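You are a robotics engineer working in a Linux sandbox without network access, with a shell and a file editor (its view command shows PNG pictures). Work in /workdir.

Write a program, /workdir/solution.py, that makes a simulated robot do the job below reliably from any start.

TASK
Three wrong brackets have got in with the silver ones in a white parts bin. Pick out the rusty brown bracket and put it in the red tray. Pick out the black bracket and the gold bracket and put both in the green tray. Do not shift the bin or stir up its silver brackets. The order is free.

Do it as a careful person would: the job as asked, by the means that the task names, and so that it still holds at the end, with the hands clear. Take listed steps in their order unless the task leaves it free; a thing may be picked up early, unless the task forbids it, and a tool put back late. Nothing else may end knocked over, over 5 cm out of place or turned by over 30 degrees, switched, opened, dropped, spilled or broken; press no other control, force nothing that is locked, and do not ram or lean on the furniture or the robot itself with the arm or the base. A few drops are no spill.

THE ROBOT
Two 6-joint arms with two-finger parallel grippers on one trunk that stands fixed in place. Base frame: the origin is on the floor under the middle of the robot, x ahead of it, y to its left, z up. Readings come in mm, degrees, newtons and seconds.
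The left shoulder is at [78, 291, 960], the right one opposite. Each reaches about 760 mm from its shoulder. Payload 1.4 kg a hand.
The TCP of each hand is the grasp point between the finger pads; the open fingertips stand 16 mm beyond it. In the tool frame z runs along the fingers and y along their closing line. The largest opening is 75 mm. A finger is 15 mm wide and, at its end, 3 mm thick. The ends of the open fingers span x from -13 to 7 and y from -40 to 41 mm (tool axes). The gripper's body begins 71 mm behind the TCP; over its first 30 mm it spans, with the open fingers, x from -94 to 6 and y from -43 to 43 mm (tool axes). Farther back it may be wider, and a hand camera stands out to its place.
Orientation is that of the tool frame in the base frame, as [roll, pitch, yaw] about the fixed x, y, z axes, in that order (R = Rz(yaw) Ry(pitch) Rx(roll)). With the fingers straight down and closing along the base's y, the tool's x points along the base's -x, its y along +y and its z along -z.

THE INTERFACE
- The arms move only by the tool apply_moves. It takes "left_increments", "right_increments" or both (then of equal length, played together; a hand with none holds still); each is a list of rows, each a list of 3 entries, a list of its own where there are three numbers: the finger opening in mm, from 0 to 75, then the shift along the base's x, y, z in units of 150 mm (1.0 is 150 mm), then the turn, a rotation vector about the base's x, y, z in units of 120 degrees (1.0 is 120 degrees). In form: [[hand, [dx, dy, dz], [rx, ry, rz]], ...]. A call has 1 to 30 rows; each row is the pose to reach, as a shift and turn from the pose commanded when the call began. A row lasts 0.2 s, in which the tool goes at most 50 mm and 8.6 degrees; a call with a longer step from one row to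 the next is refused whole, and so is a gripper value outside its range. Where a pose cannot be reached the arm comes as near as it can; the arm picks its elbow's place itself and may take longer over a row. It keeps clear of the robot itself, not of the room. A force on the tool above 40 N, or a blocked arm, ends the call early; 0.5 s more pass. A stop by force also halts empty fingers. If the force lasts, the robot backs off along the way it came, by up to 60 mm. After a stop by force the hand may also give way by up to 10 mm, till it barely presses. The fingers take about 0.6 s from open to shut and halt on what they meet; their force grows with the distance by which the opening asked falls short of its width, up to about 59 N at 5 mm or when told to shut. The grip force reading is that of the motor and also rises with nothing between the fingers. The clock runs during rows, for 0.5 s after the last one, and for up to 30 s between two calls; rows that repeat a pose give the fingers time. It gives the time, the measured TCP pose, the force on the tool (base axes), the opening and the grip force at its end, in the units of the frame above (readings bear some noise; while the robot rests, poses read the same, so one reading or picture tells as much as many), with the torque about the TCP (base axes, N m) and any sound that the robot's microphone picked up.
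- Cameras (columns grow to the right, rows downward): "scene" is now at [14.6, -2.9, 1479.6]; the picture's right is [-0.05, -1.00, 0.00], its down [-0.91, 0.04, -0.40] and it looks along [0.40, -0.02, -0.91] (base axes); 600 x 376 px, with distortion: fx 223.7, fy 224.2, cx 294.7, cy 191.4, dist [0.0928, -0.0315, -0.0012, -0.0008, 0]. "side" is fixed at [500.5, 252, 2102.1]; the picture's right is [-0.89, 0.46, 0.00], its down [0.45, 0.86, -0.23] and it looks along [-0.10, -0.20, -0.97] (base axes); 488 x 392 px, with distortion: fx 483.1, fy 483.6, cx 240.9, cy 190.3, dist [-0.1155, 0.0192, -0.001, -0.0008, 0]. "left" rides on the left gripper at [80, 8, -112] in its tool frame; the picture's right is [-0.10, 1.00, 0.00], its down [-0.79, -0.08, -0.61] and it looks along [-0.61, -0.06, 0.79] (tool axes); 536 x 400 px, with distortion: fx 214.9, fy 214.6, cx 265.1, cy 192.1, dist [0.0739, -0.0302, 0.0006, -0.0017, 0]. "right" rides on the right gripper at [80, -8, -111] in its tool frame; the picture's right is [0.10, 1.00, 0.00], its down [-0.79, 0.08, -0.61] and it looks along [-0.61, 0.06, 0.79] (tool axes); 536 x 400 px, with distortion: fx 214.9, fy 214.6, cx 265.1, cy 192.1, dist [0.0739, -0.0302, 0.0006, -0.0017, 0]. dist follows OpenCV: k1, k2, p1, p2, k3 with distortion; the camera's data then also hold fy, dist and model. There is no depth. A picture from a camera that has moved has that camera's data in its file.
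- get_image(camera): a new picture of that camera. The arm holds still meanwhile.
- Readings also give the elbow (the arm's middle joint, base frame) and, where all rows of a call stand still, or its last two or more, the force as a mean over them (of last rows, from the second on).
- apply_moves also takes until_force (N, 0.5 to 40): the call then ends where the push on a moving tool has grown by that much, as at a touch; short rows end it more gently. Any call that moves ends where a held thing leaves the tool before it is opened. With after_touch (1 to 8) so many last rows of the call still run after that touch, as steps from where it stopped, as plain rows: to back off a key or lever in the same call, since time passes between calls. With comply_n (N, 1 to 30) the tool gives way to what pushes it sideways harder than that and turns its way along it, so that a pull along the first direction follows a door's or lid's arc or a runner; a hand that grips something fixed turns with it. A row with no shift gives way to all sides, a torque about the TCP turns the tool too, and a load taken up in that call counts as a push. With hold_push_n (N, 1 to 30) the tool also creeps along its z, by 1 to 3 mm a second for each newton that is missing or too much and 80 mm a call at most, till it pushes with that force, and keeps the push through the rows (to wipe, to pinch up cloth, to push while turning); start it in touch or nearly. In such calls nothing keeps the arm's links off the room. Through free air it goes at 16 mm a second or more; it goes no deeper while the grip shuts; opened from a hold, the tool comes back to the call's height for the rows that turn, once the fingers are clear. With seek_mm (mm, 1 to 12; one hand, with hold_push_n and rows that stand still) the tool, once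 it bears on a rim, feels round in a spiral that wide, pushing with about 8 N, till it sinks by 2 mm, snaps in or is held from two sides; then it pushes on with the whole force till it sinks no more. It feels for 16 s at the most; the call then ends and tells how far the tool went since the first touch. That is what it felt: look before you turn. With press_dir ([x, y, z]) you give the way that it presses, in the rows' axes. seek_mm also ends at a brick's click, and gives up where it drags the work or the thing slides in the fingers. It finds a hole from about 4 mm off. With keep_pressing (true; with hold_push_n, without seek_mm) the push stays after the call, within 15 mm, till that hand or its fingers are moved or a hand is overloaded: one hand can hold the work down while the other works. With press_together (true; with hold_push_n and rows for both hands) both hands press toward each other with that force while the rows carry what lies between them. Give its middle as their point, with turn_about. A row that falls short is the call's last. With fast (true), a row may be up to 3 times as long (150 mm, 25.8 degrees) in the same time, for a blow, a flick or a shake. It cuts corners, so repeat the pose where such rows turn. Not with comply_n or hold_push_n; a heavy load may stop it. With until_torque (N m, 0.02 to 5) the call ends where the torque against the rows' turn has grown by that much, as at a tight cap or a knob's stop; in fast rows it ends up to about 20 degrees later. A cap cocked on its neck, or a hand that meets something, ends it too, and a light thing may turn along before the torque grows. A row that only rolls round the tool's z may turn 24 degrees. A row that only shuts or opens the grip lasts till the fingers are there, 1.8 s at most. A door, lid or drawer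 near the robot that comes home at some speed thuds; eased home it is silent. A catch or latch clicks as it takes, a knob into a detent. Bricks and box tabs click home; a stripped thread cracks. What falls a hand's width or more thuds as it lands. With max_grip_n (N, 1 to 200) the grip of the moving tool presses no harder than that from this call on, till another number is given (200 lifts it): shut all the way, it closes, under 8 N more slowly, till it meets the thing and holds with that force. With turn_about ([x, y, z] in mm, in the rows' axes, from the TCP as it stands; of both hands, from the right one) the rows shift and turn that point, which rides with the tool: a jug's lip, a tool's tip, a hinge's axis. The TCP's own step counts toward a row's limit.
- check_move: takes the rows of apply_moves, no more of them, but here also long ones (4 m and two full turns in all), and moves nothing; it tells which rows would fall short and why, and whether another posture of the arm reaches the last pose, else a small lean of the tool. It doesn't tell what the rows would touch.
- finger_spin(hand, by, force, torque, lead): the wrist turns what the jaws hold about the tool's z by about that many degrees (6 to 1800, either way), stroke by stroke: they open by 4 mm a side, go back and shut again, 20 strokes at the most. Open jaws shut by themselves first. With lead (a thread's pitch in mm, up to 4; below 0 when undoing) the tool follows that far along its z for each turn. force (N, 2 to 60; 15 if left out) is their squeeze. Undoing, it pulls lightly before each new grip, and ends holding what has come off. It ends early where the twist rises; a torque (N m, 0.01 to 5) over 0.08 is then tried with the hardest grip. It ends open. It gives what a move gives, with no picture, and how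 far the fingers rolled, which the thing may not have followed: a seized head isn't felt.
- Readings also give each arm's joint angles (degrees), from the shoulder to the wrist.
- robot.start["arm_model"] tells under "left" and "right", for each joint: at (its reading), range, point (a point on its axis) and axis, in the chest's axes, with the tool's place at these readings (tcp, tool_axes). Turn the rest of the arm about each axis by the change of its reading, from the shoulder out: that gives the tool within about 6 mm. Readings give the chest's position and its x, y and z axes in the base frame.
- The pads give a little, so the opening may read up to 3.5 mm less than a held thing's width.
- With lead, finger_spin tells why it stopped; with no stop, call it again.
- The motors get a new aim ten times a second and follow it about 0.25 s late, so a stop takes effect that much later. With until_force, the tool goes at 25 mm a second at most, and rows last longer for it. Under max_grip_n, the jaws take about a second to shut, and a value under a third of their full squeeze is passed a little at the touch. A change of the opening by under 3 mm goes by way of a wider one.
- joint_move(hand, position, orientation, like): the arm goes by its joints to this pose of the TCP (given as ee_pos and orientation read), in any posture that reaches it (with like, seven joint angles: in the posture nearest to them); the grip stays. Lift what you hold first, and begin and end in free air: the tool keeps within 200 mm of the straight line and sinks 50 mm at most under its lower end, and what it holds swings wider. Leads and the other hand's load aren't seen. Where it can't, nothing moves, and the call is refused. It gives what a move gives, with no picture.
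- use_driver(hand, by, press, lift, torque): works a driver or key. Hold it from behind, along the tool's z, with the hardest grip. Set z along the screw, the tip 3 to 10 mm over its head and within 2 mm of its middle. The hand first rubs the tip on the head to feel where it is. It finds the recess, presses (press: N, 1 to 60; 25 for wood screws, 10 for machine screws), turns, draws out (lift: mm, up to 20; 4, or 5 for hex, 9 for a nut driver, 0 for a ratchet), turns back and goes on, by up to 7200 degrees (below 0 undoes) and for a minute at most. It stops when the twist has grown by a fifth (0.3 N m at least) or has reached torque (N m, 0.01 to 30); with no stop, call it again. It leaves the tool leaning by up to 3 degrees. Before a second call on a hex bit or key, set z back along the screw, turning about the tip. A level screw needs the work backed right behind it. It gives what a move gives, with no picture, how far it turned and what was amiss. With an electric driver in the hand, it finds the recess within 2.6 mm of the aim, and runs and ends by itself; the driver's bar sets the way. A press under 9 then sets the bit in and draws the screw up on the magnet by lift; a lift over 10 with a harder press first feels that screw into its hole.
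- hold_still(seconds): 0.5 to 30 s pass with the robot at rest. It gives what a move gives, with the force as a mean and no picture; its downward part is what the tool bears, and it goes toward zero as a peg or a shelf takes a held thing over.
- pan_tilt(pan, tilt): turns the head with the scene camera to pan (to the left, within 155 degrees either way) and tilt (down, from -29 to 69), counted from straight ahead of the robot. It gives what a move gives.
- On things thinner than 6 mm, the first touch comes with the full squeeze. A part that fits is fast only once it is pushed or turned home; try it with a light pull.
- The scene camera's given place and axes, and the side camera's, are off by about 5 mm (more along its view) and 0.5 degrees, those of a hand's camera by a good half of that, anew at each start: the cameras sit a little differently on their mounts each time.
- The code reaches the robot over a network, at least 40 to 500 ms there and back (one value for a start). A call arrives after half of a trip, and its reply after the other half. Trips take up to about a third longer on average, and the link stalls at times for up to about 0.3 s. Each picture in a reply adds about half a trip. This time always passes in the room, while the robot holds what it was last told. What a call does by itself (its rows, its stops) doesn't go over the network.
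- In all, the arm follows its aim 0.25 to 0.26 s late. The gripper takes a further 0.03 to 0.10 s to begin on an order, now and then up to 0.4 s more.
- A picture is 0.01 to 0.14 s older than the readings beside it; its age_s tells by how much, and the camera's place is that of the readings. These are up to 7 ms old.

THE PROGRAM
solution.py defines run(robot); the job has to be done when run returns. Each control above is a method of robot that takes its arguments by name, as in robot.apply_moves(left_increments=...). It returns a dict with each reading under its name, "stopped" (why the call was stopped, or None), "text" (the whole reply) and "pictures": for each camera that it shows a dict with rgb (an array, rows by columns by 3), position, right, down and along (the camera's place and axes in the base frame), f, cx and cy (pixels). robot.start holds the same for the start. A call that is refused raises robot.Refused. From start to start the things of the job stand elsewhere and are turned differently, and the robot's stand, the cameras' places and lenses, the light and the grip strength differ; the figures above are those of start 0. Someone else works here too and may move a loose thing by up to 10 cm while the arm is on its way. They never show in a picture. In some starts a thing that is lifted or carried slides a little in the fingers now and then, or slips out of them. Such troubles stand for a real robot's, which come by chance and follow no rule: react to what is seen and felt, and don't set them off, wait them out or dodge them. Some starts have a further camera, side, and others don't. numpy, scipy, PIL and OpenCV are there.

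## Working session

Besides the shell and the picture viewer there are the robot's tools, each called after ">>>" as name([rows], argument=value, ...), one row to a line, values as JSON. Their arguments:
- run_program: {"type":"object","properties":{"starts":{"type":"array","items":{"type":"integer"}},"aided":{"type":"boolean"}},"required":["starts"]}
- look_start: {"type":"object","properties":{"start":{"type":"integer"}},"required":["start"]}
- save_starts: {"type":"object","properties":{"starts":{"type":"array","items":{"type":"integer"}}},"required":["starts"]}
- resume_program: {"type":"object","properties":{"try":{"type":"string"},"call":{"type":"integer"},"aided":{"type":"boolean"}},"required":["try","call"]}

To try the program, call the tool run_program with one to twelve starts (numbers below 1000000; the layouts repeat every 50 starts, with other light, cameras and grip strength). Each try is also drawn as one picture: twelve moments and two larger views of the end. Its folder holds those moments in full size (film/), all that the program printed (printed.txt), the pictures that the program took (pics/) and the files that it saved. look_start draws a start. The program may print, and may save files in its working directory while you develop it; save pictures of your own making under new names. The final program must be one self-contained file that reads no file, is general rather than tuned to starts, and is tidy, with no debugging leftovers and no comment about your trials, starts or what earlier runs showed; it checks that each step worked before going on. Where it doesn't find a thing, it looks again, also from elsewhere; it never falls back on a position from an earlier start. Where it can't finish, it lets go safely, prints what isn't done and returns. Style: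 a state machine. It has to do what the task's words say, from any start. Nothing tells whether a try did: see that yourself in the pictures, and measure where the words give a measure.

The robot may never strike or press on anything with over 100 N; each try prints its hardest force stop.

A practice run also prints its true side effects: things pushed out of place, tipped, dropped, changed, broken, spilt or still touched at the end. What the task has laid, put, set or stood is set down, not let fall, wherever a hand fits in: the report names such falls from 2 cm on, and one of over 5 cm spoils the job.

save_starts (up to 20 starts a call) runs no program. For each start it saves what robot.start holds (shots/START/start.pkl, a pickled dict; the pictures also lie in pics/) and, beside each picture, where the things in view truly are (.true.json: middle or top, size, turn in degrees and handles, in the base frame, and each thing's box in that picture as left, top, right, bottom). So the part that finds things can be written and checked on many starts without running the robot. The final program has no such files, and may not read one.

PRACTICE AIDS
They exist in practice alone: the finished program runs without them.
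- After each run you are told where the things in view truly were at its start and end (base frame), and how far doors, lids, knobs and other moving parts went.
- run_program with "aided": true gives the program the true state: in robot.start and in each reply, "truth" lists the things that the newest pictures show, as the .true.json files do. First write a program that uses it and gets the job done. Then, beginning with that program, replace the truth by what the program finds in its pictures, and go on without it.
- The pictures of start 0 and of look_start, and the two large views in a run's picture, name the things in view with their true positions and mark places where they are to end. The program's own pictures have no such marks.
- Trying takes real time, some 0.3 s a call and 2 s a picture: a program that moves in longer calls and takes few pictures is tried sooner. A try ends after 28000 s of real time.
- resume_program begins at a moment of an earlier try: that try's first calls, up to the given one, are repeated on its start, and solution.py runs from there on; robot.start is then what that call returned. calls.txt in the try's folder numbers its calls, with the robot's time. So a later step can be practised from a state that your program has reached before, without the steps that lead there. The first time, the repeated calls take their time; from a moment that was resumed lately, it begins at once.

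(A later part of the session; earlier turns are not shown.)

```bash
cd /workdir; cat src/a_core.py
```

```text
"""Sort the three wrong brackets out of the white bin: rusty to red, gold and black to green.

The joints are soft and their readings are off, so every fine move is made relative to
what the hand's camera sees: the outline of the fingers gives the camera's place on the
hand, and the edges of the bin or of a tray give the hand's true place over them.
Lengths are in mm and angles in degrees.
"""
from dataclasses import dataclass

import cv2
import numpy as np
from scipy.spatial.transform import Rotation

BENCH_Z = 780.0
UP = np.array([0.0, 0.0, 1.0])
TIP = np.array([6.5, 0.0, 15.7])        # the fingertips' lowest corner, tool axes
WIDE_OPEN = 75.0


# ---------------------------------------------------------------- geometry

def turn(vector):
    return Rotation.from_rotvec(vector, degrees=True).as_matrix()


def turn_of(matrix):
    return Rotation.from_matrix(matrix).as_rotvec(degrees=True)


def heading(yaw):
    return np.array([np.cos(np.radians(yaw)), np.sin(np.radians(yaw)), 0.0])


def bearing(vector):
    return float(np.degrees(np.arctan2(vector[1], vector[0])))


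def wrap(angle, period=360.0):
    return (angle + period / 2) % period - period / 2


def tool_axes(yaw, lean, roll=0.0):
    """Fingers down, leaning toward the heading yaw and closing across it."""
    return turn(yaw * UP) @ turn([roll, 0, 0]) @ turn([0, -lean, 0]) @ np.diag([-1.0, 1.0, -1.0])


@dataclass
class Pose:
    at: np.ndarray
    axes: np.ndarray

    def __matmul__(self, other):
        return Pose(self.at + self.axes @ other.at, self.axes @ other.axes)

    def inverse(self):
        return Pose(-self.at @ self.axes, self.axes.T)

    def place(self, points):
        return np.asarray(points, float) @ self.axes.T + self.at

    def local(self, points):
        return (np.asarray(points, float) - self.at) @ self.axes

    def shifted(self, by):
        return Pose(self.at + by, self.axes)

    def toward(self, other, share):
        return Pose(self.at + share * (other.at - self.at),
                    turn(share * turn_of(other.axes @ self.axes.T)) @ self.axes)


def tip_pose(tip, axes):
    """The pose of the tool that has its fingertips at tip."""
    return Pose(np.asarray(tip, float) - axes @ TIP, axes)


def segment(start, end, count):
    """Points along a straight edge, each with the edge's direction."""
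    start, end = np.array(start, float), np.array(end, float)
    points = start + np.linspace(0.06, 0.94, count)[:, None] * (end - start)
    return np.hstack([points, np.tile((end - start) / np.linalg.norm(end - start), (count, 1))])


def corners(half_x, half_y, z):
    return np.array([[-half_x, -half_y, z], [half_x, -half_y, z],
                     [half_x, half_y, z], [-half_x, half_y, z]], float)


# ---------------------------------------------------------------- pictures

class View:
    """A picture with its lens and the pose of its camera."""

    def __init__(self, picture):
        self.rgb = np.asarray(picture["rgb"], np.float32)
        self.focal = np.array([picture["f"], picture.get("fy", picture["f"])], float)
        self.centre = np.array([picture["cx"], picture["cy"]], float)
        self.dist = np.array(picture.get("dist", np.zeros(5)), float)
        axes = np.array([picture["right"], picture["down"], picture["along"]], float).T
        self.pose = Pose(np.array(picture["position"], float), turn(turn_of(axes)))
        self.shade = np.log(self.rgb.mean(axis=2) + 10)
        self.clear = np.ones(self.shade.shape, np.float32)      # 0 where the hand is in the way

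    def pixels(self, seen):
        """Pixels of points that are given in the camera's axes."""
        depth = np.maximum(seen[..., 2], 1.0)
        x, y = seen[..., 0] / depth, seen[..., 1] / depth
        r = np.minimum(x * x + y * y, 2.8)
        k1, k2, p1, p2, k3 = self.dist
        gain = 1 + r * (k1 + r * (k2 + r * k3))
        bent = np.stack([x * gain + 2 * p1 * x * y + p2 * (r + 2 * x * x),
                         y * gain + p1 * (r + 2 * y * y) + 2 * p2 * x * y], axis=-1)
        return np.clip(bent * self.focal + self.centre, -4000, 4000)

    def project(self, points):
        return self.pixels(self.pose.local(points))

    def on_level(self, pixels, z):
        """Where the rays of these pixels meet the height z."""
        matrix = np.array([[self.focal[0], 0, self.centre[0]], [0, self.focal[1], self.centre[1]], [0, 0, 1]])
        flat = cv2.undistortPoints(np.array(pixels, float).reshape(-1, 1, 2), matrix, self.dist)
        rays = np.c_[flat.reshape(-1, 2), np.ones(len(flat))] @ self.pose.axes.T
        return self.pose.at + rays * ((z - self.pose.at[2]) / np.minimum(rays[:, 2:], -1e-3))


def sample(image, pixels, smooth=False):
    """The image's values at these pixels; 0 outside it."""
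    grid = pixels.reshape(-1, pixels.shape[-2], 2).astype(np.float32)
    values = cv2.remap(image, grid, None, cv2.INTER_CUBIC if smooth else cv2.INTER_LINEAR)
    return values.reshape(pixels.shape[:-1] + image.shape[2:])


def hull_mask(shape, pixel_sets):
    mask = np.zeros(shape, np.uint8)
    for pixels in pixel_sets:
        cv2.fillConvexPoly(mask, cv2.convexHull(np.round(pixels * 8).astype(np.int32)), 1, shift=3)
    return mask


class EdgeFit:
    """Finds a camera's pose relative to a model from the model's edges in one channel.

    An edge row holds a point, a direction and a sign: 1 where the channel rises to the
    right of the direction as seen, -1 where it falls, 0 where it may do either.
    The unknown is a shift and a turn of the camera about a pivot.
    """

    def __init__(self, view, channel, camera, pivot, spread, least_step):
        self.view, self.channel, self.camera = view, channel, camera
        self.pivot, self.spread, self.least_step = pivot, np.array(spread, float), least_step
        self.change = np.zeros(6)

    def pose(self):
        spin = turn(self.change[3:])
        return Pose(self.pivot + spin @ (self.camera.at - self.pivot) + self.change[:3], spin @ self.camera.axes)

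    def _project(self, points, changes):
        spins = turn(changes[:, 3:])
        places = self.pivot + spins @ (self.camera.at - self.pivot) + changes[:, :3]
        return self.view.pixels((points[None] - places[:, None]) @ (spins @ self.camera.axes))

    def _normals(self, edges, changes):
        pixels = self._project(edges[:, :3], changes)
        along = self._project(edges[:, :3] + edges[:, 3:6], changes) - pixels
        along /= np.linalg.norm(along, axis=-1, keepdims=True) + 1e-9
        return pixels, np.stack([-along[..., 1], along[..., 0]], axis=-1)

    def search(self, edges, reach=1.0):
        """Coarse step: breeds the changes whose edges lie best on the picture's."""
        rng = np.random.default_rng(0)
        changes = self.change + rng.normal(size=(3000, 6)) * self.spread * reach
        changes[0] = self.change
        for blur, jitter in ((3.0, 0.3), (2.2, 0.2), (1.6, 0.1), (1.2, 0.05), (1.2, 0.0)):
            soft = cv2.GaussianBlur(self.channel, (0, 0), blur)
            slope = np.dstack([cv2.Sobel(soft, -1, 1, 0), cv2.Sobel(soft, -1, 0, 1)])
            slope *= self.view.clear[..., None] * blur / (8 * self.least_step)
            pixels, normals = self._normals(edges, changes)
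            rise = (sample(slope, pixels) * normals).sum(axis=-1)
            rise = np.where(edges[:, 6] == 0, 0.5 * np.abs(rise), rise * edges[:, 6])
            score = np.tanh(rise / 2).sum(axis=1) - 0.1 * ((changes / self.spread) ** 2).sum(axis=1)
            best = changes[np.argsort(-score)[:40]]
            changes = np.vstack([best, np.repeat(best, 25, axis=0)
                                 + rng.normal(size=(1000, 6)) * self.spread * reach * jitter])
        self.change = best[0]

    def _measure(self, edges, radius):
        pixels, normals = (a[0] for a in self._normals(edges, self.change[None]))
        steps = np.arange(-radius - 0.75, radius + 0.76, 0.25)
        across = pixels[:, None] + normals[:, None] * steps[:, None]
        along = normals[:, None, ::-1] * [1, -1]
        profile = np.mean([sample(self.channel, across + k * along, True) for k in (-1, 0, 1)], axis=0)
        rise = profile[:, 6:] - profile[:, :-6]
        rise = np.where(edges[:, 6:] == 0, np.abs(rise), rise * edges[:, 6:])
        peak = rise.argmax(axis=1)
        inner = np.clip(peak, 1, rise.shape[1] - 2)
        before, top, after = (rise[np.arange(len(edges)), inner + k] for k in (-1, 0, 1))
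        offset = steps[inner + 3] + 0.125 * (before - after) / np.minimum(before - 2 * top + after, -1e-9)
        visible = sample(self.view.clear, across * 1.0).min(axis=1) > 0.99
        found = visible & (peak == inner) & (top > self.least_step)
        return pixels + normals * offset[:, None], normals, visible, found

    def refine(self, edges, radii=(4, 3, 2, 2)):
        """Fine step. Gives the share of visible signed edge points that fit, and their number."""
        nudges = np.vstack([np.zeros(6), 0.01 * np.eye(6)])
        for radius in radii:
            marks, normals, visible, found = self._measure(edges, radius)
            for _ in range(5):
                misses = ((self._project(edges[:, :3], self.change + nudges) - marks) * normals).sum(axis=-1)
                slopes = np.c_[(misses[1:] - misses[0]).T / 0.01, edges[:, 6]]
                weights = found / (0.25 + (misses[0] / (0.25 * radius)) ** 2 * 0.25)
                prior = 1 / np.append(self.spread, 0.3) ** 2       # the last unknown is the edges' bloom
                step = np.linalg.solve(slopes.T @ (slopes * weights[:, None]) + np.diag(prior),
                                       slopes.T @ (weights * misses[0]) + prior * np.append(self.change, 0))
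                self.change = self.change - step[:6]
        self.debug = (marks, found, misses[0], visible, step[6])
        signed = visible & (edges[:, 6] != 0)
        good = int((signed & found & (np.abs(misses[0]) < 1.0)).sum())
        return good / max(int(signed.sum()), 1), good


def signed(rows, sign):
    rows = np.vstack(rows)
    return np.c_[rows, np.full(len(rows), sign)]
```

```bash
cd /workdir; cat src/b_arm.py src/c_box.py
```

```text
# ---------------------------------------------------------------- the arms

def finger_edges(opening):
    """The outline of both fingers as the hand's camera sees it, tool axes."""
    outline = [((7.4, 2.3, 15), (8.1, 5.8, -8), 10), ((8.1, 6.35, -12), (8.6, 17.4, -40), 14),
               ((-37, 1.1, -22), (-9, -0.1, 12), 12), ((7.3, 0.5, 15.1), (7.3, 1.2, 15.1), 2)]
    edges = []
    for side in (-1, 1):
        for start, end, count in outline:
            start, end = ((np.add(p, [0, opening / 2, 0])) * [1, side, 1] for p in (start, end))
            edges.append(signed([segment(start, end, count)], -side))
    return np.vstack(edges)


def hand_parts(opening):
    """Corner points of the convex parts of the hand, tool axes."""
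    sections = {16: (-7, 2.5), -10: (-30, 6), -47: (-62, 24), -60: (-70, 30)}    # z: far x, thickness
    parts = []
    for side in (-1, 1):
        rings = [[(x, side * (opening / 2 + y), z) for x in (8, far) for y in (0, thick if x > 0 else 2)]
                 for z, (far, thick) in sections.items()]
        parts += [np.array(a + b, float) for a, b in zip(rings, rings[1:])]
    parts.append(np.array([(x, y, z) for x in (10, -94) for y in (-45, 45) for z in (-54, -100)], float))
    return parts


class Chain:
    """The joints of one arm, from the robot's own model."""

    def __init__(self, start, side):
        model = start["arm_model"][side]
        chest = Pose(np.array(start["chest position"], float), np.array(start["chest axes"], float).T)
        self.used = [i for i, axis in enumerate(model["axis"]) if np.linalg.norm(axis) > 0.5]
        self.rest = np.array(model["at"], float)[self.used]
        self.points = chest.place(np.array(model["point"])[self.used])
        axes = np.array(model["axis"], float)[self.used] @ chest.axes.T
        self.axes = axes / np.linalg.norm(axes, axis=1, keepdims=True)
        self.tool = chest @ Pose(np.array(model["tcp"], float), turn(turn_of(np.array(model["tool_axes"]).T)))
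        self.low, self.high = np.array(model["range"], float)[self.used].T + [[9], [-9]]
        self.low[2] = 20.0      # the elbow stays bent

    def forward(self, angles):
        """The tool's pose, and how its place and turn change with each joint."""
        link = Pose(np.zeros(3), np.eye(3))
        axes, points = [], []
        for axis, point, spin in zip(self.axes, self.points, turn(self.axes * (angles - self.rest)[:, None])):
            axes.append(link.axes @ axis)
            points.append(link.place(point))
            link = link @ Pose(point - spin @ point, spin)
        tool = link @ self.tool
        return tool, np.vstack([np.radians(np.cross(axes, tool.at - np.array(points))).T, np.array(axes).T])

    def solve(self, pose, angles):
        """Joint angles for a pose, and by how much they miss it (a degree counts as 3 mm)."""
        scale = np.array([1, 1, 1, 3, 3, 3.0])
        for _ in range(30):
            tool, slopes = self.forward(angles)
            miss = scale * np.r_[pose.at - tool.at, turn_of(pose.axes @ tool.axes.T)]
            slopes = slopes * scale[:, None]
            pull = slopes.T @ miss
            slopes[:, ((angles <= self.low) & (pull < 0)) | ((angles >= self.high) & (pull > 0))] = 0
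            step = np.linalg.solve(slopes.T @ slopes + 0.005 * np.eye(6), slopes.T @ miss)
            size = np.abs(step).max()
            if size < 0.005:
                break
            angles = np.clip(angles + step * min(1.0, 25 / size), self.low, self.high)
        return angles, float(np.linalg.norm(miss))


class Interrupted(Exception):
    """A move ended before its goal."""


class Arm:
    """One arm with its gripper and camera. Poses are true ones: readings with the last correction."""

    LAG_RISING = np.array([0.2, 0.55, 0.42, 0.4, 0.42, 0.33])     # how far friction holds each joint back
    LAG_FALLING = np.array([0.2, 0.85, 0.55, 0.42, 0.42, 0.33])

    def __init__(self, robot, side):
        self.robot, self.side = robot, side
        self.chain = Chain(robot.start, side)
        self.base = self.chain.points[0] * [1, 1, 0]
        self.reply = robot.start
        self.opening = WIDE_OPEN
        self.aim = None                     # the commanded joint angles, where they are known
        self.level = np.eye(3)              # the reading's error of tilt ...
        self.rise = 0.0                     # ... and of height
        self.levelled_at = None
        self.mount = None                   # the camera's pose in the tool's axes
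        self.calibrated = False

    @property
    def read(self):
        axes = Rotation.from_euler("xyz", self.reply[self.side + "_orientation"], degrees=True).as_matrix()
        return Pose(np.array(self.reply[self.side + "_ee_pos"], float), axes)

    @property
    def pose(self):
        return Pose(self.read.at + self.rise * UP, self.level @ self.read.axes)

    @property
    def tip(self):
        return self.pose.place(TIP)

    @property
    def width(self):
        return float(self.reply[self.side + "_grip_width"])

    @property
    def angles(self):
        return np.array(self.reply[self.side + "_joint angles"], float)[self.chain.used]

    def as_read(self, pose):
        return Pose(pose.at - self.rise * UP, self.level.T @ pose.axes)

    def jump(self, pose):
        """Goes through free air to a pose that is given outright, so that the aim is known again."""
        angles, _ = self.chain.solve(self.as_read(pose), self.angles)
        goal, _ = self.chain.forward(angles)
        like = np.array(self.reply[self.side + "_joint angles"], float)
        like[self.chain.used] = angles
        self.reply = self.robot.joint_move(
            hand=self.side, position=goal.at.tolist(), like=like.tolist(),
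            orientation=Rotation.from_matrix(goal.axes).as_euler("xyz", degrees=True).tolist())
        self._settle(angles)

    def move(self, *poses, step=30.0, opening=None, wait=1):
        """Goes in straight lines through the poses, each joint led by its friction's lag."""
        self.opening = self.opening if opening is None else opening
        last = self.read
        angles = now = self.chain.solve(last, self.angles)[0]
        path = []
        for goal in map(self.as_read, poses):
            count = max(np.linalg.norm(goal.at - last.at) / step,
                        np.linalg.norm(turn_of(goal.axes @ last.axes.T)) / 6, 1)
            for share in np.linspace(0, 1, int(np.ceil(count)) + 1)[1:]:
                angles = self.chain.solve(last.toward(goal, share), angles)[0]
                path.append(angles)
            last = goal
        aims = []
        for angles in path:
            moved = np.clip((angles - now) / 0.15, -1, 1)
            aims.append(angles + moved * np.where(moved > 0, self.LAG_RISING, self.LAG_FALLING))
            now = np.clip(now, angles - 0.15, angles + 0.15)
        self._play(aims + aims[-1:] * wait)

    def grip(self, opening, wait=1):
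        self.opening = opening
        self._play([self.angles if self.aim is None else self.aim] * wait)

    def _play(self, aims):
        origin = self.angles if self.aim is None else self.aim
        path = [origin]
        for aim in aims:
            here, there = self.chain.forward(path[-1])[0], self.chain.forward(aim)[0]
            count = max(np.linalg.norm(there.at - here.at) / 44,
                        np.linalg.norm(turn_of(there.axes @ here.axes.T)) / 7.6, 1)
            path += list(np.linspace(path[-1], aim, int(np.ceil(count)) + 1)[1:])
        known = self.aim is not None
        for first in range(0, len(path) - 1, 30):
            poses = [self.chain.forward(angles)[0] for angles in path[first:first + 31]]
            rows = [[self.opening, ((p.at - poses[0].at) / 150).tolist(),
                     (turn_of(p.axes @ poses[0].axes.T) / 120).tolist()] for p in poses[1:]]
            self.reply = self.robot.apply_moves(**{self.side + "_increments": rows})
            self._settle(path[first + len(rows)] if known else None)

    def _settle(self, aim):
        self.aim = aim
        if self.reply["stopped"]:
            self.aim = None
            raise Interrupted(f"the {self.side} arm stopped: {self.reply['stopped']}")
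        if "out of reach" in self.reply["text"]:
            self.aim = None

    def look(self):
        """A picture from the hand, with the camera's best known pose and the hand masked out."""
        view = View(self.robot.get_image(camera=self.side)["pictures"][self.side])
        if not self.calibrated:
            self.mount = self.read.inverse() @ view.pose
            if self.width > WIDE_OPEN - 1.5:
                self._calibrate(view)
        view.pose = self.pose @ self.mount
        parts = [view.pixels(self.mount.local(part)) for part in hand_parts(self.width)]
        margin = 3 if self.calibrated else 15
        view.clear -= cv2.dilate(hull_mask(view.clear.shape, parts), np.ones((margin, margin), np.uint8))
        return view

    def _calibrate(self, view):
        """Corrects the camera's place on the hand by the outline of the wide open fingers."""
        fit = EdgeFit(view, view.rgb.mean(axis=2), self.mount, self.mount.at, [3, 1.5, 3, 0.3, 0.3, 0.3], 15)
        edges = finger_edges(WIDE_OPEN)
        fit.search(edges)
        share, _ = fit.refine(edges, (3, 2, 2))
        print('calib', self.side, fit.change.round(2), round(share,2))
        if share > 0.7:
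            self.mount, self.calibrated = fit.pose(), True

    def locate(self, view, box, wide=False):
        """Fits a box to the picture. Updates its pose and the arm's correction; False if it isn't there."""
        moved = 300.0 if self.levelled_at is None else np.linalg.norm(self.read.at - self.levelled_at)
        doubt = 1.0 if wide else float(np.clip(moved / 200, 0.3, 1.0))
        tool = box.frame.inverse() @ self.pose
        fit = EdgeFit(view, box.channel(view), tool @ self.mount, tool.at,
                      doubt * np.array([9, 9, 5, 2.5, 2.5, 3.5]), box.LEAST_STEP)
        fit.search(box.edges(fit.pose(), view)[::2])
        fit.refine(box.edges(fit.pose(), view), (4, 3))
        share, count = fit.refine(box.edges(fit.pose(), view), (2, 2))
        print('  locate', box.name, fit.change.round(1), round(share,2), count, round(fit.debug[4],2))
        self.fit = fit
        if share < box.LEAST_SHARE or count < 25:
            return False
        tool = fit.pose() @ self.mount.inverse()
        spin = self.read.axes @ tool.axes.T
        box.yaw = bearing([spin[0, 0] + spin[1, 1], spin[1, 0] - spin[0, 1]])
        box.xy = (self.read.at - turn(box.yaw * UP) @ tool.at)[:2]
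        tool = box.frame @ tool
        self.level, self.rise = tool.axes @ self.read.axes.T, tool.at[2] - self.read.at[2]
        self.levelled_at = self.read.at
        view.pose = self.pose @ self.mount
        return True


# ---------------------------------------------------------------- the bin and the trays

class Box:
    """An open box that stands on the bench. Its own axes have their origin under its middle."""

    def __init__(self, name):
        self.name = name
        self.xy = None
        self.yaw = 0.0

    @property
    def frame(self):
        return Pose(np.array([*self.xy, BENCH_Z]), turn(self.yaw * UP))


class Bin(Box):
    OUTER, OPENING, FLOOR = (60.0, 63.5), (54.5, 58.0), (41.0, 45.0)       # half sizes
    HEIGHT, FLOOR_Z = 66.0, 40.0
    LEAST_STEP, LEAST_SHARE = 0.04, 0.6

    def channel(self, view):
        return view.shade

    def edges(self, camera, view):
        """The rim, which is lighter than the inside, and the walls that face the camera."""
        inner, top, foot = corners(*self.OPENING, self.HEIGHT), corners(*self.OUTER, self.HEIGHT), corners(*self.OUTER, 0)
        facing = [np.cross(top[(i + 1) % 4] - top[i], UP) @ (camera.at - top[i]) > 1500 for i in range(4)]
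        edges = []
        for i in range(4):
            j = (i + 1) % 4
            edges.append(signed([segment(inner[i], inner[j], 28)], 1))
            edges.append(signed([segment(top[i], top[j], 20)], -1 if facing[i] else 0))
            if facing[i]:
                edges.append(signed([segment(foot[i], foot[j], 16)], 0))
            if facing[i] != facing[j]:
                edges.append(signed([segment(foot[j], top[j], 10)], 0))
        return np.vstack(edges)


class Tray(Box):
    OUTER, OPENING, FLOOR = (52.5, 37.5), (49.5, 34.5), (48.0, 33.0)
    HEIGHT, FLOOR_Z = 28.0, 2.5
    FOOT = (51.0, 36.0)
    LEAST_STEP, LEAST_SHARE = 0.08, 0.6

    def __init__(self, name, band):
        super().__init__(name)
        self.band = band        # which of red, green and blue stands out

    def channel(self, view):
        rgb = view.rgb + 10
        others = np.delete(rgb, self.band, axis=2).max(axis=2)
        return np.clip(np.log(rgb[..., self.band] / others), 0, 0.6)

    def edges(self, camera, view):
        """The outline against the bench: the foot of the walls that face the camera, the top of the others."""
        top, foot = corners(*self.OUTER, self.HEIGHT), corners(*self.FOOT, 0)
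        edges = []
        for i in range(4):
            j = (i + 1) % 4
            facing = np.cross(top[j] - top[i], top[i] - foot[i]) @ (camera.at - top[i]) > 0
            ring = foot if facing else top
            edges.append(signed([segment(ring[i], ring[j], 24)[1:-1]], -1))
        return np.vstack(edges)
```

```bash
cd /workdir; cat dev/gather.py dev/wrap.py
```

```text
def note(tag, a, **k): NOTES.append(dict(tag=tag, i=len(REC.log)-1, side=a.side, pose=(a.pose.at, a.pose.axes), mount=(a.mount.at,a.mount.axes), width=a.width, **k))
def run(robot):
    T={t['name']:t for t in robot.start['truth']}
    arms={s:Arm(robot,s) for s in ('left','right')}
    def park(a):
        sg=1 if a.side=='left' else -1
        return Pose(a.base+230*heading(sg*45)+1000*UP, tool_axes(sg*45,15))
    for a in arms.values(): a.jump(park(a))
    b=T['white parts bin']['centre']
    robot.pan_tilt(pan=bearing(b),tilt=58)
    r=robot.get_image(camera='scene'); T.update({t['name']:t for t in r['truth']})
    def mk(box,n,dy=0): box.xy=np.array(T[n]['centre'][:2]); box.yaw=T[n]['yaw']+dy; return box
    for name,tn,off in (('rusty bracket','reject tray',0),('yellow zinc bracket','pass tray',-21),('black bracket','pass tray',21)):
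        B=mk(Bin('bin'),'white parts bin',90); tray=mk(Tray(tn,0 if off==0 else 1),tn)
        loc=B.frame.local(T[name]['centre'])*[1,1,0]+[-2,0,B.FLOOR_Z]
        a=min(arms.values(),key=lambda a:max(np.linalg.norm(a.base[:2]-B.xy),np.linalg.norm(a.base[:2]-tray.xy)))
        for o in arms.values():
            if o is not a and np.linalg.norm(o.read.at-park(o).at)>30: o.move(o.pose.shifted(30*UP),park(o),step=40)
        def lean(p,yaw,h):
            for l in range(15,46,3):
                q,m=a.chain.solve(tip_pose(p+h*UP,tool_axes(yaw,l)),a.chain.rest)
                if m<1 and q[2]>35: break
            return l
        l=lean(B.frame.place(loc),B.yaw,55)
        P=lambda h:tip_pose(B.frame.place(loc)+h*UP,tool_axes(B.yaw,l))
        def see(tag,box):
            v=a.look(); ok=a.locate(v,box) or a.locate(v,box,True); note(tag,a,ok=ok,box=(box.name,box.xy,box.yaw))
            print(tag,ok,'tip in box',box.frame.local(a.tip).round(1),'lean',l,'level',turn_of(a.level).round(1),round(a.rise,1),'w',a.width,'F',a.reply[a.side+'_contact_force'])
        print('==',name,a.side,loc)
        if not a.calibrated:
            a.move(P(65),step=40,opening=75); see('calib',B)
            a.grip(40,4); see('calib40',B)
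        a.move(P(50),opening=25,wait=3); see('hover',B)
        a.move(P(28),step=10); see('mid',B)
        a.move(P(13),step=8); see('low',B)
        a.move(P(0.5),step=5); see('down',B)
        if B.frame.local(a.tip)[2]>43.5: a.move(P(0),step=5); see('down2',B)
        a.grip(0); see('grip',B); h0=B.frame.local(a.tip)[2]-40
        a.move(P(20),P(50),step=10); see('lift',B)
        z=a.tip[2]
        spot=lambda:tray.frame.place([off,0,tray.FLOOR_Z])
        rad=bearing(spot()-a.base); yaw=lambda:rad+wrap(tray.yaw-rad,90)
        l=lean(spot(),yaw(),80)
        Q=lambda h:tip_pose(spot()+h*UP,tool_axes(yaw(),l))
        a.move(Q(z-782.5)); see('tray_hi',tray)
        a.move(Q(35),step=15); see('tray_mid',tray)
        a.move(Q(12),step=10); see('tray_low',tray)
        a.move(Q(max(h0,0)+.5),step=5); see('tray_down',tray)
        a.grip(22,2)
        a.move(Q(25),Q(85),step=15); see('tray_after',tray)
    for a in arms.values(): a.move(a.pose.shifted(30*UP),park(a),step=40)
    robot.get_image(camera='scene')

import pickle as _pk
_run = run
class _Rec:
    def __init__(s, r): s._r = r; s.start = r.start; s.Refused = r.Refused; s.log = [('start', {}, r.start)]
    def __getattr__(s, n):
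        f = getattr(s._r, n)
        def g(**k):
            o = f(**k); s.log.append((n, k, o)); return o
        return g
NOTES = []
def run(robot):
    rec = _Rec(robot); globals()['REC'] = rec
    try: _run(rec)
    finally: _pk.dump((rec.log, NOTES), open('log.pkl', 'wb'))
```

>>> run_program(starts=[0], aided=true)

```text
start 0: the program ran to its end; ended at 104 s after 85 calls; force stops 0; side effects: none; picture: runs/007_start0/film.png
truly, at the start (base frame, mm): black bracket middle [426.0, 20.0, 824.0], turned 0.0 degrees; pass tray middle [391.0, 257.0, 794.0], turned 125.0 degrees; yellow zinc bracket middle [426.0, -7.0, 824.0], turned 0.0 degrees; rusty bracket middle [426.0, 47.0, 824.0], turned 0.0 degrees; reject tray middle [428.0, -223.0, 794.0], turned 8.0 degrees; steel bracket middle [474.0, -19.0, 826.0], turned -13.0 degrees; steel bracket middle [473.0, -2.0, 829.0], turned 153.0 degrees; steel bracket middle [472.0, 1.0, 829.0], turned 153.0 degrees; steel bracket middle [474.0, 57.0, 824.0], turned -179.0 degrees; white parts bin middle [450.0, 20.0, 813.0], turned -90.0 degrees; steel bracket middle [475.0, 12.0, 827.0], turned 165.0 degrees; steel bracket middle [478.0, 41.0, 824.0], turned 177.0 degrees; steel bracket middle [492.0, 3.0, 831.0], turned 85.0 degrees; steel bracket middle [485.0, 26.0, 826.0], turned -93.0 degrees; steel bracket middle [621.0, 274.0, 784.0], turned -26.0 degrees; steel bracket middle [621.0, 340.0, 783.0], turned 8.0 degrees
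truly, at the end (base frame, mm): black bracket middle [383.0, 276.0, 788.0], turned 34.0 degrees; pass tray middle [394.0, 260.0, 794.0], turned 125.0 degrees; yellow zinc bracket middle [407.0, 242.0, 788.0], turned -51.0 degrees; rusty bracket middle [434.0, -220.0, 788.0], turned 8.0 degrees; reject tray middle [428.0, -223.0, 794.0], turned 8.0 degrees
truly, parts that move: lamp button slides from 0 (shut) to 2 (open) mm: -0 at the start, -0 to -0 on the way, -0 at the end
  locate pass tray [ 1.4 -1.1  0.9 -0.3  0.2  1. ] 0.91 67 -0.01
tray_mid True tip in box [-18.5   2.   36.4] lean 15 level [ 1.8  1.5 -0. ] 1.2 w 13.8 F [3.5, 0.4, 1.2]
  locate pass tray [-1.2  2.  -0.  -0.6 -0.1 -1.1] 0.7 49 -0.24
tray_low True tip in box [-22.6   1.1  14.9] lean 15 level [2.2 1.1 0. ] 1.2 w 13.8 F [2.2, 0.1, -0.7]
  locate pass tray [-0.  -1.6  0.4  0.4  0.1  0.8] 0.96 67 0.04
tray_down True tip in box [-20.9  -2.1   8.2] lean 15 level [ 1.8  1.4 -0. ] 1.6 w 13.8 F [-2.6, -0.5, 1.5]
  locate pass tray [ 1.5  4.5 -1.3 -0.1 -0.4 -0.5] 0.7 62 -0.0
tray_after True tip in box [-19.7   4.3  87.8] lean 15 level [ 2.2  1.6 -0. ] 0.3 w 21.5 F [-0.7, 0.9, -2.4]
== black bracket left [-26.   0.  40.]
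  locate bin [ 3.2  9.8 -2.6  1.5  0.3  0.2] 0.94 105 0.1
hover True tip in box [-24.4   8.5  89. ] lean 15 level [3.7 1.8 0. ] -2.3 w 24.7 F [-2.6, 1.2, -0.9]
  locate bin [ 0.5  1.2 -0.5  0.  -0.1  0.1] 0.88 91 0.09
mid True tip in box [-26.3   0.1  68.1] lean 15 level [3.8 1.8 0. ] -2.9 w 24.7 F [-0.4, 0.4, 1.7]
  locate bin [-0.8 -0.2  0.1 -0.2 -0.  -0.2] 0.84 81 0.1
low True tip in box [-26.   -0.1  54.5] lean 15 level [ 3.6  1.7 -0. ] -2.8 w 24.7 F [-0.5, 0.1, 2.1]
  locate bin [ 0.3 -0.  -0.1 -0.3  0.  -0.2] 0.79 66 0.1
down True tip in box [-25.4   0.3  42.4] lean 15 level [3.3 1.8 0. ] -2.9 w 24.7 F [-2.2, 2.8, 2.1]
  locate bin [-0.1 -0.2  0.   0.  -0.  -0. ] 0.84 76 0.08
grip True tip in box [-25.3   0.4  42.4] lean 15 level [3.4 1.7 0. ] -2.9 w 13.7 F [-1.4, 1.2, 1.8]
  locate bin [ 0.2 -0.1 -0.7  0.3  0.2  0.3] 0.95 105 0.11
lift True tip in box [-25.8   0.7  88.2] lean 15 level [3.7 2.  0. ] -3.6 w 13.7 F [0.6, -0.3, -2.0]
  locate pass tray [1.4 6.6 5.6 1.5 1.3 0.6] 0.72 63 -0.09
tray_hi True tip in box [22.3  5.7 94.1] lean 15 level [1.8 2.4 0. ] 2.0 w 13.7 F [2.8, -0.9, -0.7]
  locate pass tray [ 1.  -2.1 -0.4 -0.2  0.2 -0. ] 0.71 55 0.05
tray_mid True tip in box [22.5 -2.7 35.8] lean 15 level [ 1.8  2.1 -0. ] 1.6 w 13.7 F [0.2, 0.0, 1.9]
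  locate pass tray [ 0.3  1.   0.  -0.1 -0.3  0.2] 0.76 54 -0.16
tray_low True tip in box [20.5  0.8 14. ] lean 15 level [ 2.1  2.2 -0. ] 1.6 w 13.7 F [-0.4, 1.5, 1.1]
  locate pass tray [-0.7  1.   0.2  0.1 -0.2 -0.1] 0.84 57 -0.14
tray_down True tip in box [19.5  1.4  8.3] lean 15 level [ 2.2  2.4 -0. ] 1.8 w 13.7 F [0.1, -0.5, 5.3]
  locate pass tray [-2.8 -0.4  1.1  1.   0.1  0.2] 0.69 61 0.0
tray_after True tip in box [17.6 -0.1 90. ] lean 15 level [1.5 3.1 0. ] 3.0 w 22.5 F [-0.1, -0.7, -2.1]
```

View /workdir/runs/007_start0/film.png

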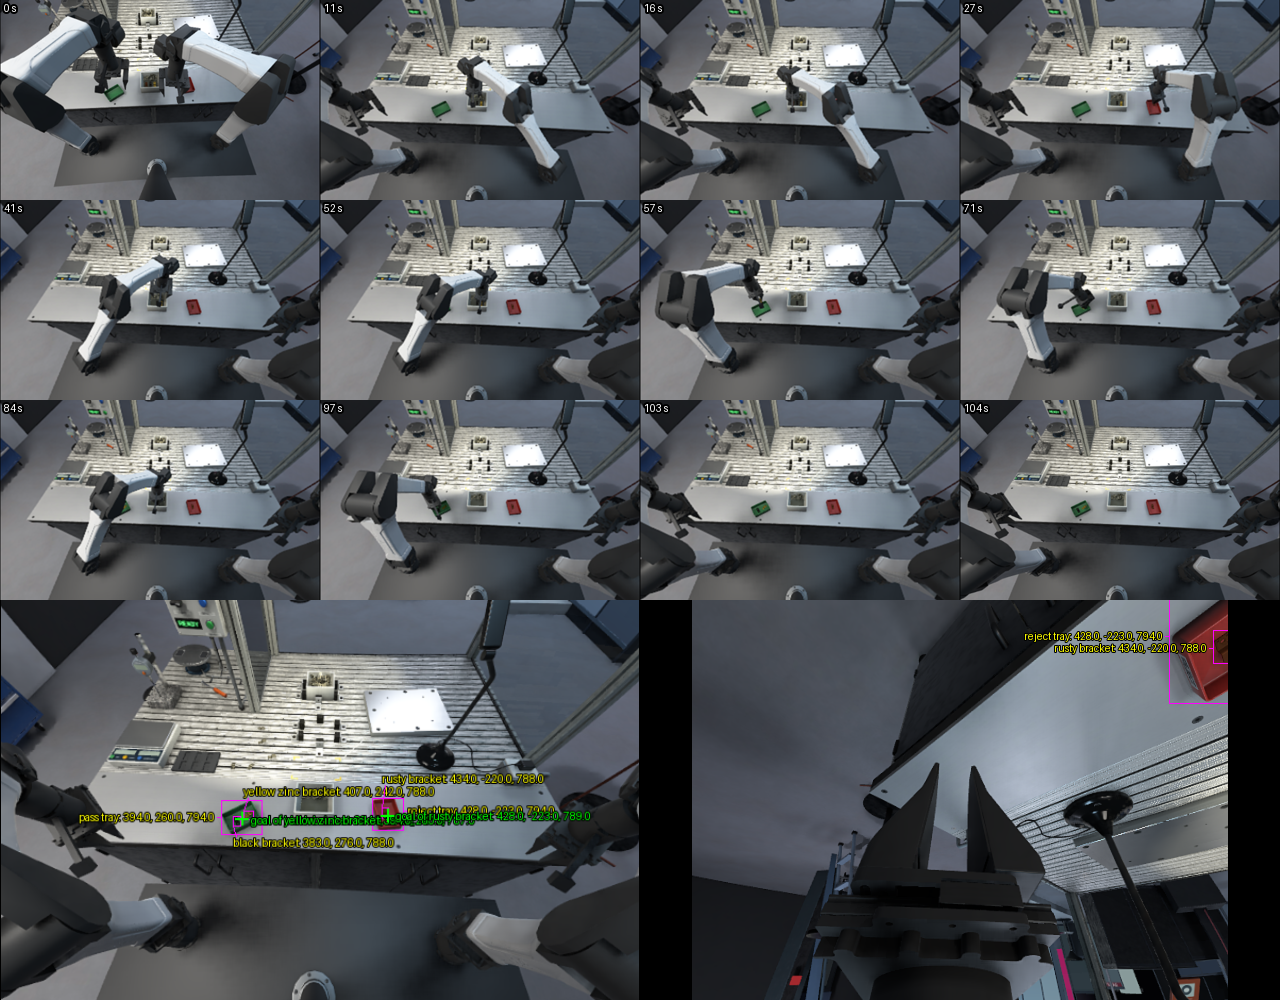

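```bash
cd /workdir; cat runs/007_start0/printed.txt; ls runs/007_start0 runs/007_start0/pics; cat dev/mont.py dev/summ.py dev/mk.sh
```

```text
== rusty bracket right [-26.  27.  40.]
calib right [-0.48  2.4   1.58  0.05 -0.06 -0.16] 0.93
  locate bin [ 1.3 -9.8 -2.9 -0.6  1.6 -2.7] 0.96 117 0.01
calib True tip in box [-26.9  17.3 103.6] lean 15 level [-0.7  1.6  0. ] -2.9 w 75.1 F [-6.8, -5.2, -2.1]
  locate bin [-0.2  0.2  0.2 -0.   0.  -0.1] 0.95 104 0.03
calib40 True tip in box [-26.6  17.7 102.7] lean 15 level [-0.7  1.6 -0. ] -2.8 w 40.2 F [-5.5, -6.3, -0.6]
  locate bin [-0.7 -0.4 -1.4 -0.2  0.1  0.1] 0.94 101 -0.01
hover True tip in box [-27.9  25.   86.3] lean 15 level [-0.9  1.7 -0. ] -4.2 w 24.9 F [0.5, 1.1, -0.3]
  locate bin [-0.7 -0.2 -0.   0.2 -0.1  0.1] 0.91 91 0.01
mid True tip in box [-27.5  26.8  67.8] lean 15 level [-0.8  1.6  0. ] -4.2 w 24.9 F [3.9, 3.5, 0.2]
  locate bin [ 0.1  0.8  0.1 -0.3  0.1 -0.1] 0.84 80 0.08
low True tip in box [-25.2  28.3  54.4] lean 15 level [-1.1  1.7  0. ] -4.1 w 24.9 F [0.4, 0.9, 2.1]
  locate bin [-1.  -0.1 -0.3  0.  -0.   0.1] 0.82 65 0.01
down True tip in box [-26.8  28.1  41.9] lean 15 level [-1.1  1.7  0. ] -4.4 w 24.9 F [5.5, 6.0, 2.3]
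  locate bin [-0.  -0.1  0.1  0.   0.   0. ] 0.83 67 -0.04
grip True tip in box [-26.9  27.8  42. ] lean 15 level [-1.   1.7  0. ] -4.3 w 13.5 F [4.4, 5.3, -0.1]
  locate bin [0.5 1.2 0.9 0.2 0.  0.1] 0.96 109 0.02
lift True tip in box [-25.6  27.   91. ] lean 15 level [-0.9  1.7 -0. ] -3.4 w 13.5 F [-5.9, -6.1, -1.1]
  locate reject tray [-13.   -3.3   5.6   2.6  -3.6  -3.3] 0.89 78 0.27
tray_hi True tip in box [-12.   -3.5  97.7] lean 15 level [ 2.3 -1.5 -0. ] 2.2 w 13.5 F [6.8, 1.6, -0.4]
  locate reject tray [ 4.7  0.4  0.9 -1.1  1.1  0.1] 0.77 56 0.28
tray_mid True tip in box [ 6.8 -0.5 39.8] lean 15 level [ 1.1 -0.6  0. ] 3.1 w 13.5 F [-4.2, -1.2, 0.4]
  locate reject tray [ 0.2  0.9 -0.5  0.5  0.4  0.1] 0.78 50 0.23
tray_low True tip in box [-0.3  1.6 14.3] lean 15 level [ 1.5 -0.1  0. ] 2.6 w 13.5 F [0.1, 0.4, 2.0]
  locate reject tray [ 0.1 -0.   0.1 -0.2 -0.   0.1] 0.82 50 0.13
tray_down True tip in box [0.  0.7 7.8] lean 15 level [ 1.3 -0.2 -0. ] 2.8 w 13.5 F [1.7, 0.5, 3.6]
  locate reject tray [-2.9  0.6  0.5 -0.4 -0.8 -0.1] 0.96 80 0.29
tray_after True tip in box [-2.5  1.5 89. ] lean 15 level [ 1. -1.  0.] 3.3 w 21.4 F [-4.4, -1.2, -1.8]
== yellow zinc bracket left [-26. -27.  40.]
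calib left [ 0.07 -1.68 -1.6  -0.17 -0.02  0.12] 0.96
  locate bin [ 4.1 10.5 -1.9  3.5  1.5  0.2] 0.98 122 0.06
calib True tip in box [-23.4 -16.7 105.7] lean 15 level [ 3.5  1.5 -0. ] -1.9 w 74.7 F [-5.9, 4.9, -1.6]
  locate bin [-0.1 -0.  -0.3  0.1  0.1 -0. ] 0.97 109 0.06
calib40 True tip in box [-23.3 -17.6 105.6] lean 15 level [ 3.6  1.6 -0. ] -2.2 w 40.0 F [-0.2, 0.5, -0.1]
  locate bin [ 0.2  0.7 -2.1  0.2  0.1  0.1] 0.93 99 0.09
hover True tip in box [-28.1 -26.1  85.1] lean 15 level [ 3.8  1.7 -0. ] -4.3 w 25.1 F [4.8, -4.4, -0.3]
  locate bin [-0.8 -1.1  0.6  0.  -0.  -0.1] 0.93 91 0.1
mid True tip in box [-28.  -27.1  66. ] lean 15 level [3.8 1.7 0. ] -3.8 w 25.1 F [0.4, -1.3, 1.9]
  locate bin [ 0.  -0.3  0.3  0.   0.  -0. ] 0.85 82 0.16
low True tip in box [-25.3 -27.4  55.1] lean 15 level [ 3.9  1.7 -0. ] -3.5 w 25.1 F [-0.2, 0.7, 1.8]
  locate bin [-0.1  0.5 -0.5  0.  -0.1 -0. ] 0.77 59 0.1
down True tip in box [-26.3 -27.5  42.1] lean 15 level [3.9 1.7 0. ] -4.0 w 25.1 F [-1.0, -0.2, 2.2]
  locate bin [-0.   0.   0.1  0.   0.   0. ] 0.76 61 0.04
grip True tip in box [-26.2 -27.   42.2] lean 15 level [3.9 1.7 0. ] -4.0 w 13.8 F [0.2, -0.8, 1.7]
  locate bin [ 0.1 -0.4 -0.7 -0.1  0.1  0.1] 0.98 109 0.06
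lift True tip in box [-25.2 -27.1  89.1] lean 15 level [ 3.8  1.8 -0. ] -4.7 w 13.8 F [1.4, -0.3, -0.9]
  locate pass tray [ 2.5 -0.1  5.   1.3  1.6 -0.5] 0.74 65 -0.04
tray_hi True tip in box [-18.   -0.7  94.9] lean 15 level [ 1.8  1.9 -0. ] 0.3 w 13.8 F [3.3, -1.4, 0.3]
  locate pass tray [ 1.4 -1.1  0.9 -0.3  0.2  1. ] 0.91 67 -0.01
tray_mid True tip in box [-18.5   2.   36.4] lean 15 level [ 1.8  1.5 -0. ] 1.2 w 13.8 F [3.5, 0.4, 1.2]
  locate pass tray [-1.2  2.  -0.  -0.6 -0.1 -1.1] 0.7 49 -0.24
tray_low True tip in box [-22.6   1.1  14.9] lean 15 level [2.2 1.1 0. ] 1.2 w 13.8 F [2.2, 0.1, -0.7]
  locate pass tray [-0.  -1.6  0.4  0.4  0.1  0.8] 0.96 67 0.04
tray_down True tip in box [-20.9  -2.1   8.2] lean 15 level [ 1.8  1.4 -0. ] 1.6 w 13.8 F [-2.6, -0.5, 1.5]
  locate pass tray [ 1.5  4.5 -1.3 -0.1 -0.4 -0.5] 0.7 62 -0.0
tray_after True tip in box [-19.7   4.3  87.8] lean 15 level [ 2.2  1.6 -0. ] 0.3 w 21.5 F [-0.7, 0.9, -2.4]
== black bracket left [-26.   0.  40.]
  locate bin [ 3.2  9.8 -2.6  1.5  0.3  0.2] 0.94 105 0.1
hover True tip in box [-24.4   8.5  89. ] lean 15 level [3.7 1.8 0. ] -2.3 w 24.7 F [-2.6, 1.2, -0.9]
  locate bin [ 0.5  1.2 -0.5  0.  -0.1  0.1] 0.88 91 0.09
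mid True tip in box [-26.3   0.1  68.1] lean 15 level [3.8 1.8 0. ] -2.9 w 24.7 F [-0.4, 0.4, 1.7]
  locate bin [-0.8 -0.2  0.1 -0.2 -0.  -0.2] 0.84 81 0.1
low True tip in box [-26.   -0.1  54.5] lean 15 level [ 3.6  1.7 -0. ] -2.8 w 24.7 F [-0.5, 0.1, 2.1]
  locate bin [ 0.3 -0.  -0.1 -0.3  0.  -0.2] 0.79 66 0.1
down True tip in box [-25.4   0.3  42.4] lean 15 level [3.3 1.8 0. ] -2.9 w 24.7 F [-2.2, 2.8, 2.1]
  locate bin [-0.1 -0.2  0.   0.  -0.  -0. ] 0.84 76 0.08
grip True tip in box [-25.3   0.4  42.4] lean 15 level [3.4 1.7 0. ] -2.9 w 13.7 F [-1.4, 1.2, 1.8]
  locate bin [ 0.2 -0.1 -0.7  0.3  0.2  0.3] 0.95 105 0.11
lift True tip in box [-25.8   0.7  88.2] lean 15 level [3.7 2.  0. ] -3.6 w 13.7 F [0.6, -0.3, -2.0]
  locate pass tray [1.4 6.6 5.6 1.5 1.3 0.6] 0.72 63 -0.09
tray_hi True tip in box [22.3  5.7 94.1] lean 15 level [1.8 2.4 0. ] 2.0 w 13.7 F [2.8, -0.9, -0.7]
  locate pass tray [ 1.  -2.1 -0.4 -0.2  0.2 -0. ] 0.71 55 0.05
tray_mid True tip in box [22.5 -2.7 35.8] lean 15 level [ 1.8  2.1 -0. ] 1.6 w 13.7 F [0.2, 0.0, 1.9]
  locate pass tray [ 0.3  1.   0.  -0.1 -0.3  0.2] 0.76 54 -0.16
tray_low True tip in box [20.5  0.8 14. ] lean 15 level [ 2.1  2.2 -0. ] 1.6 w 13.7 F [-0.4, 1.5, 1.1]
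  locate pass tray [-0.7  1.   0.2  0.1 -0.2 -0.1] 0.84 57 -0.14
tray_down True tip in box [19.5  1.4  8.3] lean 15 level [ 2.2  2.4 -0. ] 1.8 w 13.7 F [0.1, -0.5, 5.3]
  locate pass tray [-2.8 -0.4  1.1  1.   0.1  0.2] 0.69 61 0.0
tray_after True tip in box [17.6 -0.1 90. ] lean 15 level [1.5 3.1 0. ] 3.0 w 22.5 F [-0.1, -0.7, -2.1]
runs/007_start0:
calls.txt
film
film.png
log.pkl
pics
printed.txt
solution.py

runs/007_start0/pics:
000_left.json
000_left.png
000_right.json
000_right.png
000_scene.json
000_scene.png
000_side.json
000_side.png
004_scene.json
004_scene.png
006_right.json
006_right.png
009_right.json
009_right.png
011_right.json
011_right.png
013_right.json
013_right.png
016_right.json
016_right.png
018_right.json
018_right.png
020_right.json
020_right.png
023_right.json
023_right.png
025_right.json
025_right.png
028_right.json
028_right.png
030_right.json
030_right.png
032_right.json
032_right.png
036_right.json
036_right.png
040_left.json
040_left.png
042_left.json
042_left.png
044_left.json
044_left.png
047_left.json
047_left.png
049_left.json
049_left.png
051_left.json
051_left.png
053_left.json
053_left.png
056_left.json
056_left.png
059_left.json
059_left.png
061_left.json
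061_left.png
064_left.json
064_left.png
066_left.json
066_left.png
070_left.json
070_left.png
073_left.json
073_left.png
075_left.json
075_left.png
077_left.json
077_left.png
080_left.json
080_left.png
082_left.json
082_left.png
084_left.json
084_left.png
087_left.json
087_left.png
089_left.json
089_left.png
091_left.json
091_left.png
094_left.json
094_left.png
097_left.json
097_left.png
101_scene.json
101_scene.png
import pickle, cv2, numpy as np
ims=[]
for s in range(12):
    st=pickle.load(open(f'shots/{s}/start.pkl','rb'))
    im=st['pictures']['scene']['rgb'][:,:,::-1].copy()
    im=cv2.resize(im,(600,376))
    cv2.putText(im,str(s),(5,20),0,0.7,(0,255,255),2)
    ims.append(im)
cv2.imwrite('dev/m.png',np.vstack([np.hstack(ims[i:i+3]) for i in range(0,12,3)]))
import pickle, json, glob, numpy as np
def truth(s):
    T={}
    out=[]
    for f in sorted(glob.glob(f'shots/{s}/pics/*.true.json')):
        for t in json.load(open(f))['things']:
            k=(t['name'],tuple(t['centre']))
            if k not in T: T[k]=t; out.append(t)
    return out
if __name__=='__main__':
  for s in range(30,40):
    st=pickle.load(open(f'shots/{s}/start.pkl','rb'))
    print('---',s,list(st['pictures']),st['left_ee_pos'],st['right_ee_pos'],st['chest position'],st['head pan, tilt'])
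    T=truth(s)
    for t in sorted(T,key=lambda t:t['name']):
        if t['name']!='steel bracket': print('   ',t['name'],t['centre'],t['size'],t['yaw'],t['tilt'],t['foot_top_z'])
    print('    steel',sum(t['name']=='steel bracket' for t in T))
cd /workdir; (sed '/^if __name__/,$d' dev/kin.py; cat dev/base.py $1) > solution.py
```

```bash
cd /workdir; cat > dev/seq.py <<'E'
import sys,pickle,cv2,numpy as np
run=sys.argv[1]; a=int(sys.argv[2]); b=int(sys.argv[3])
log,notes=pickle.load(open(f'runs/{run}/log.pkl','rb'))
ims=[]
for n in notes[a:b]:
    p=log[n['i']][2]['pictures'][n['side']]
    im=p['rgb'][:,:,::-1].copy()
    im=cv2.resize(im,(536,400))[0:320,60:480].copy()
    cv2.putText(im,f"{n['i']} {n['tag']}",(5,20),0,0.6,(0,255,255),2)
    ims.append(im)
while len(ims)%4: ims.append(ims[0]*0)
cv2.imwrite('dev/m.png',np.vstack([np.hstack(ims[i:i+4]) for i in range(0,len(ims),4)]))
E
python dev/seq.py 007_start0 13 29
```

```text
(no output)
```

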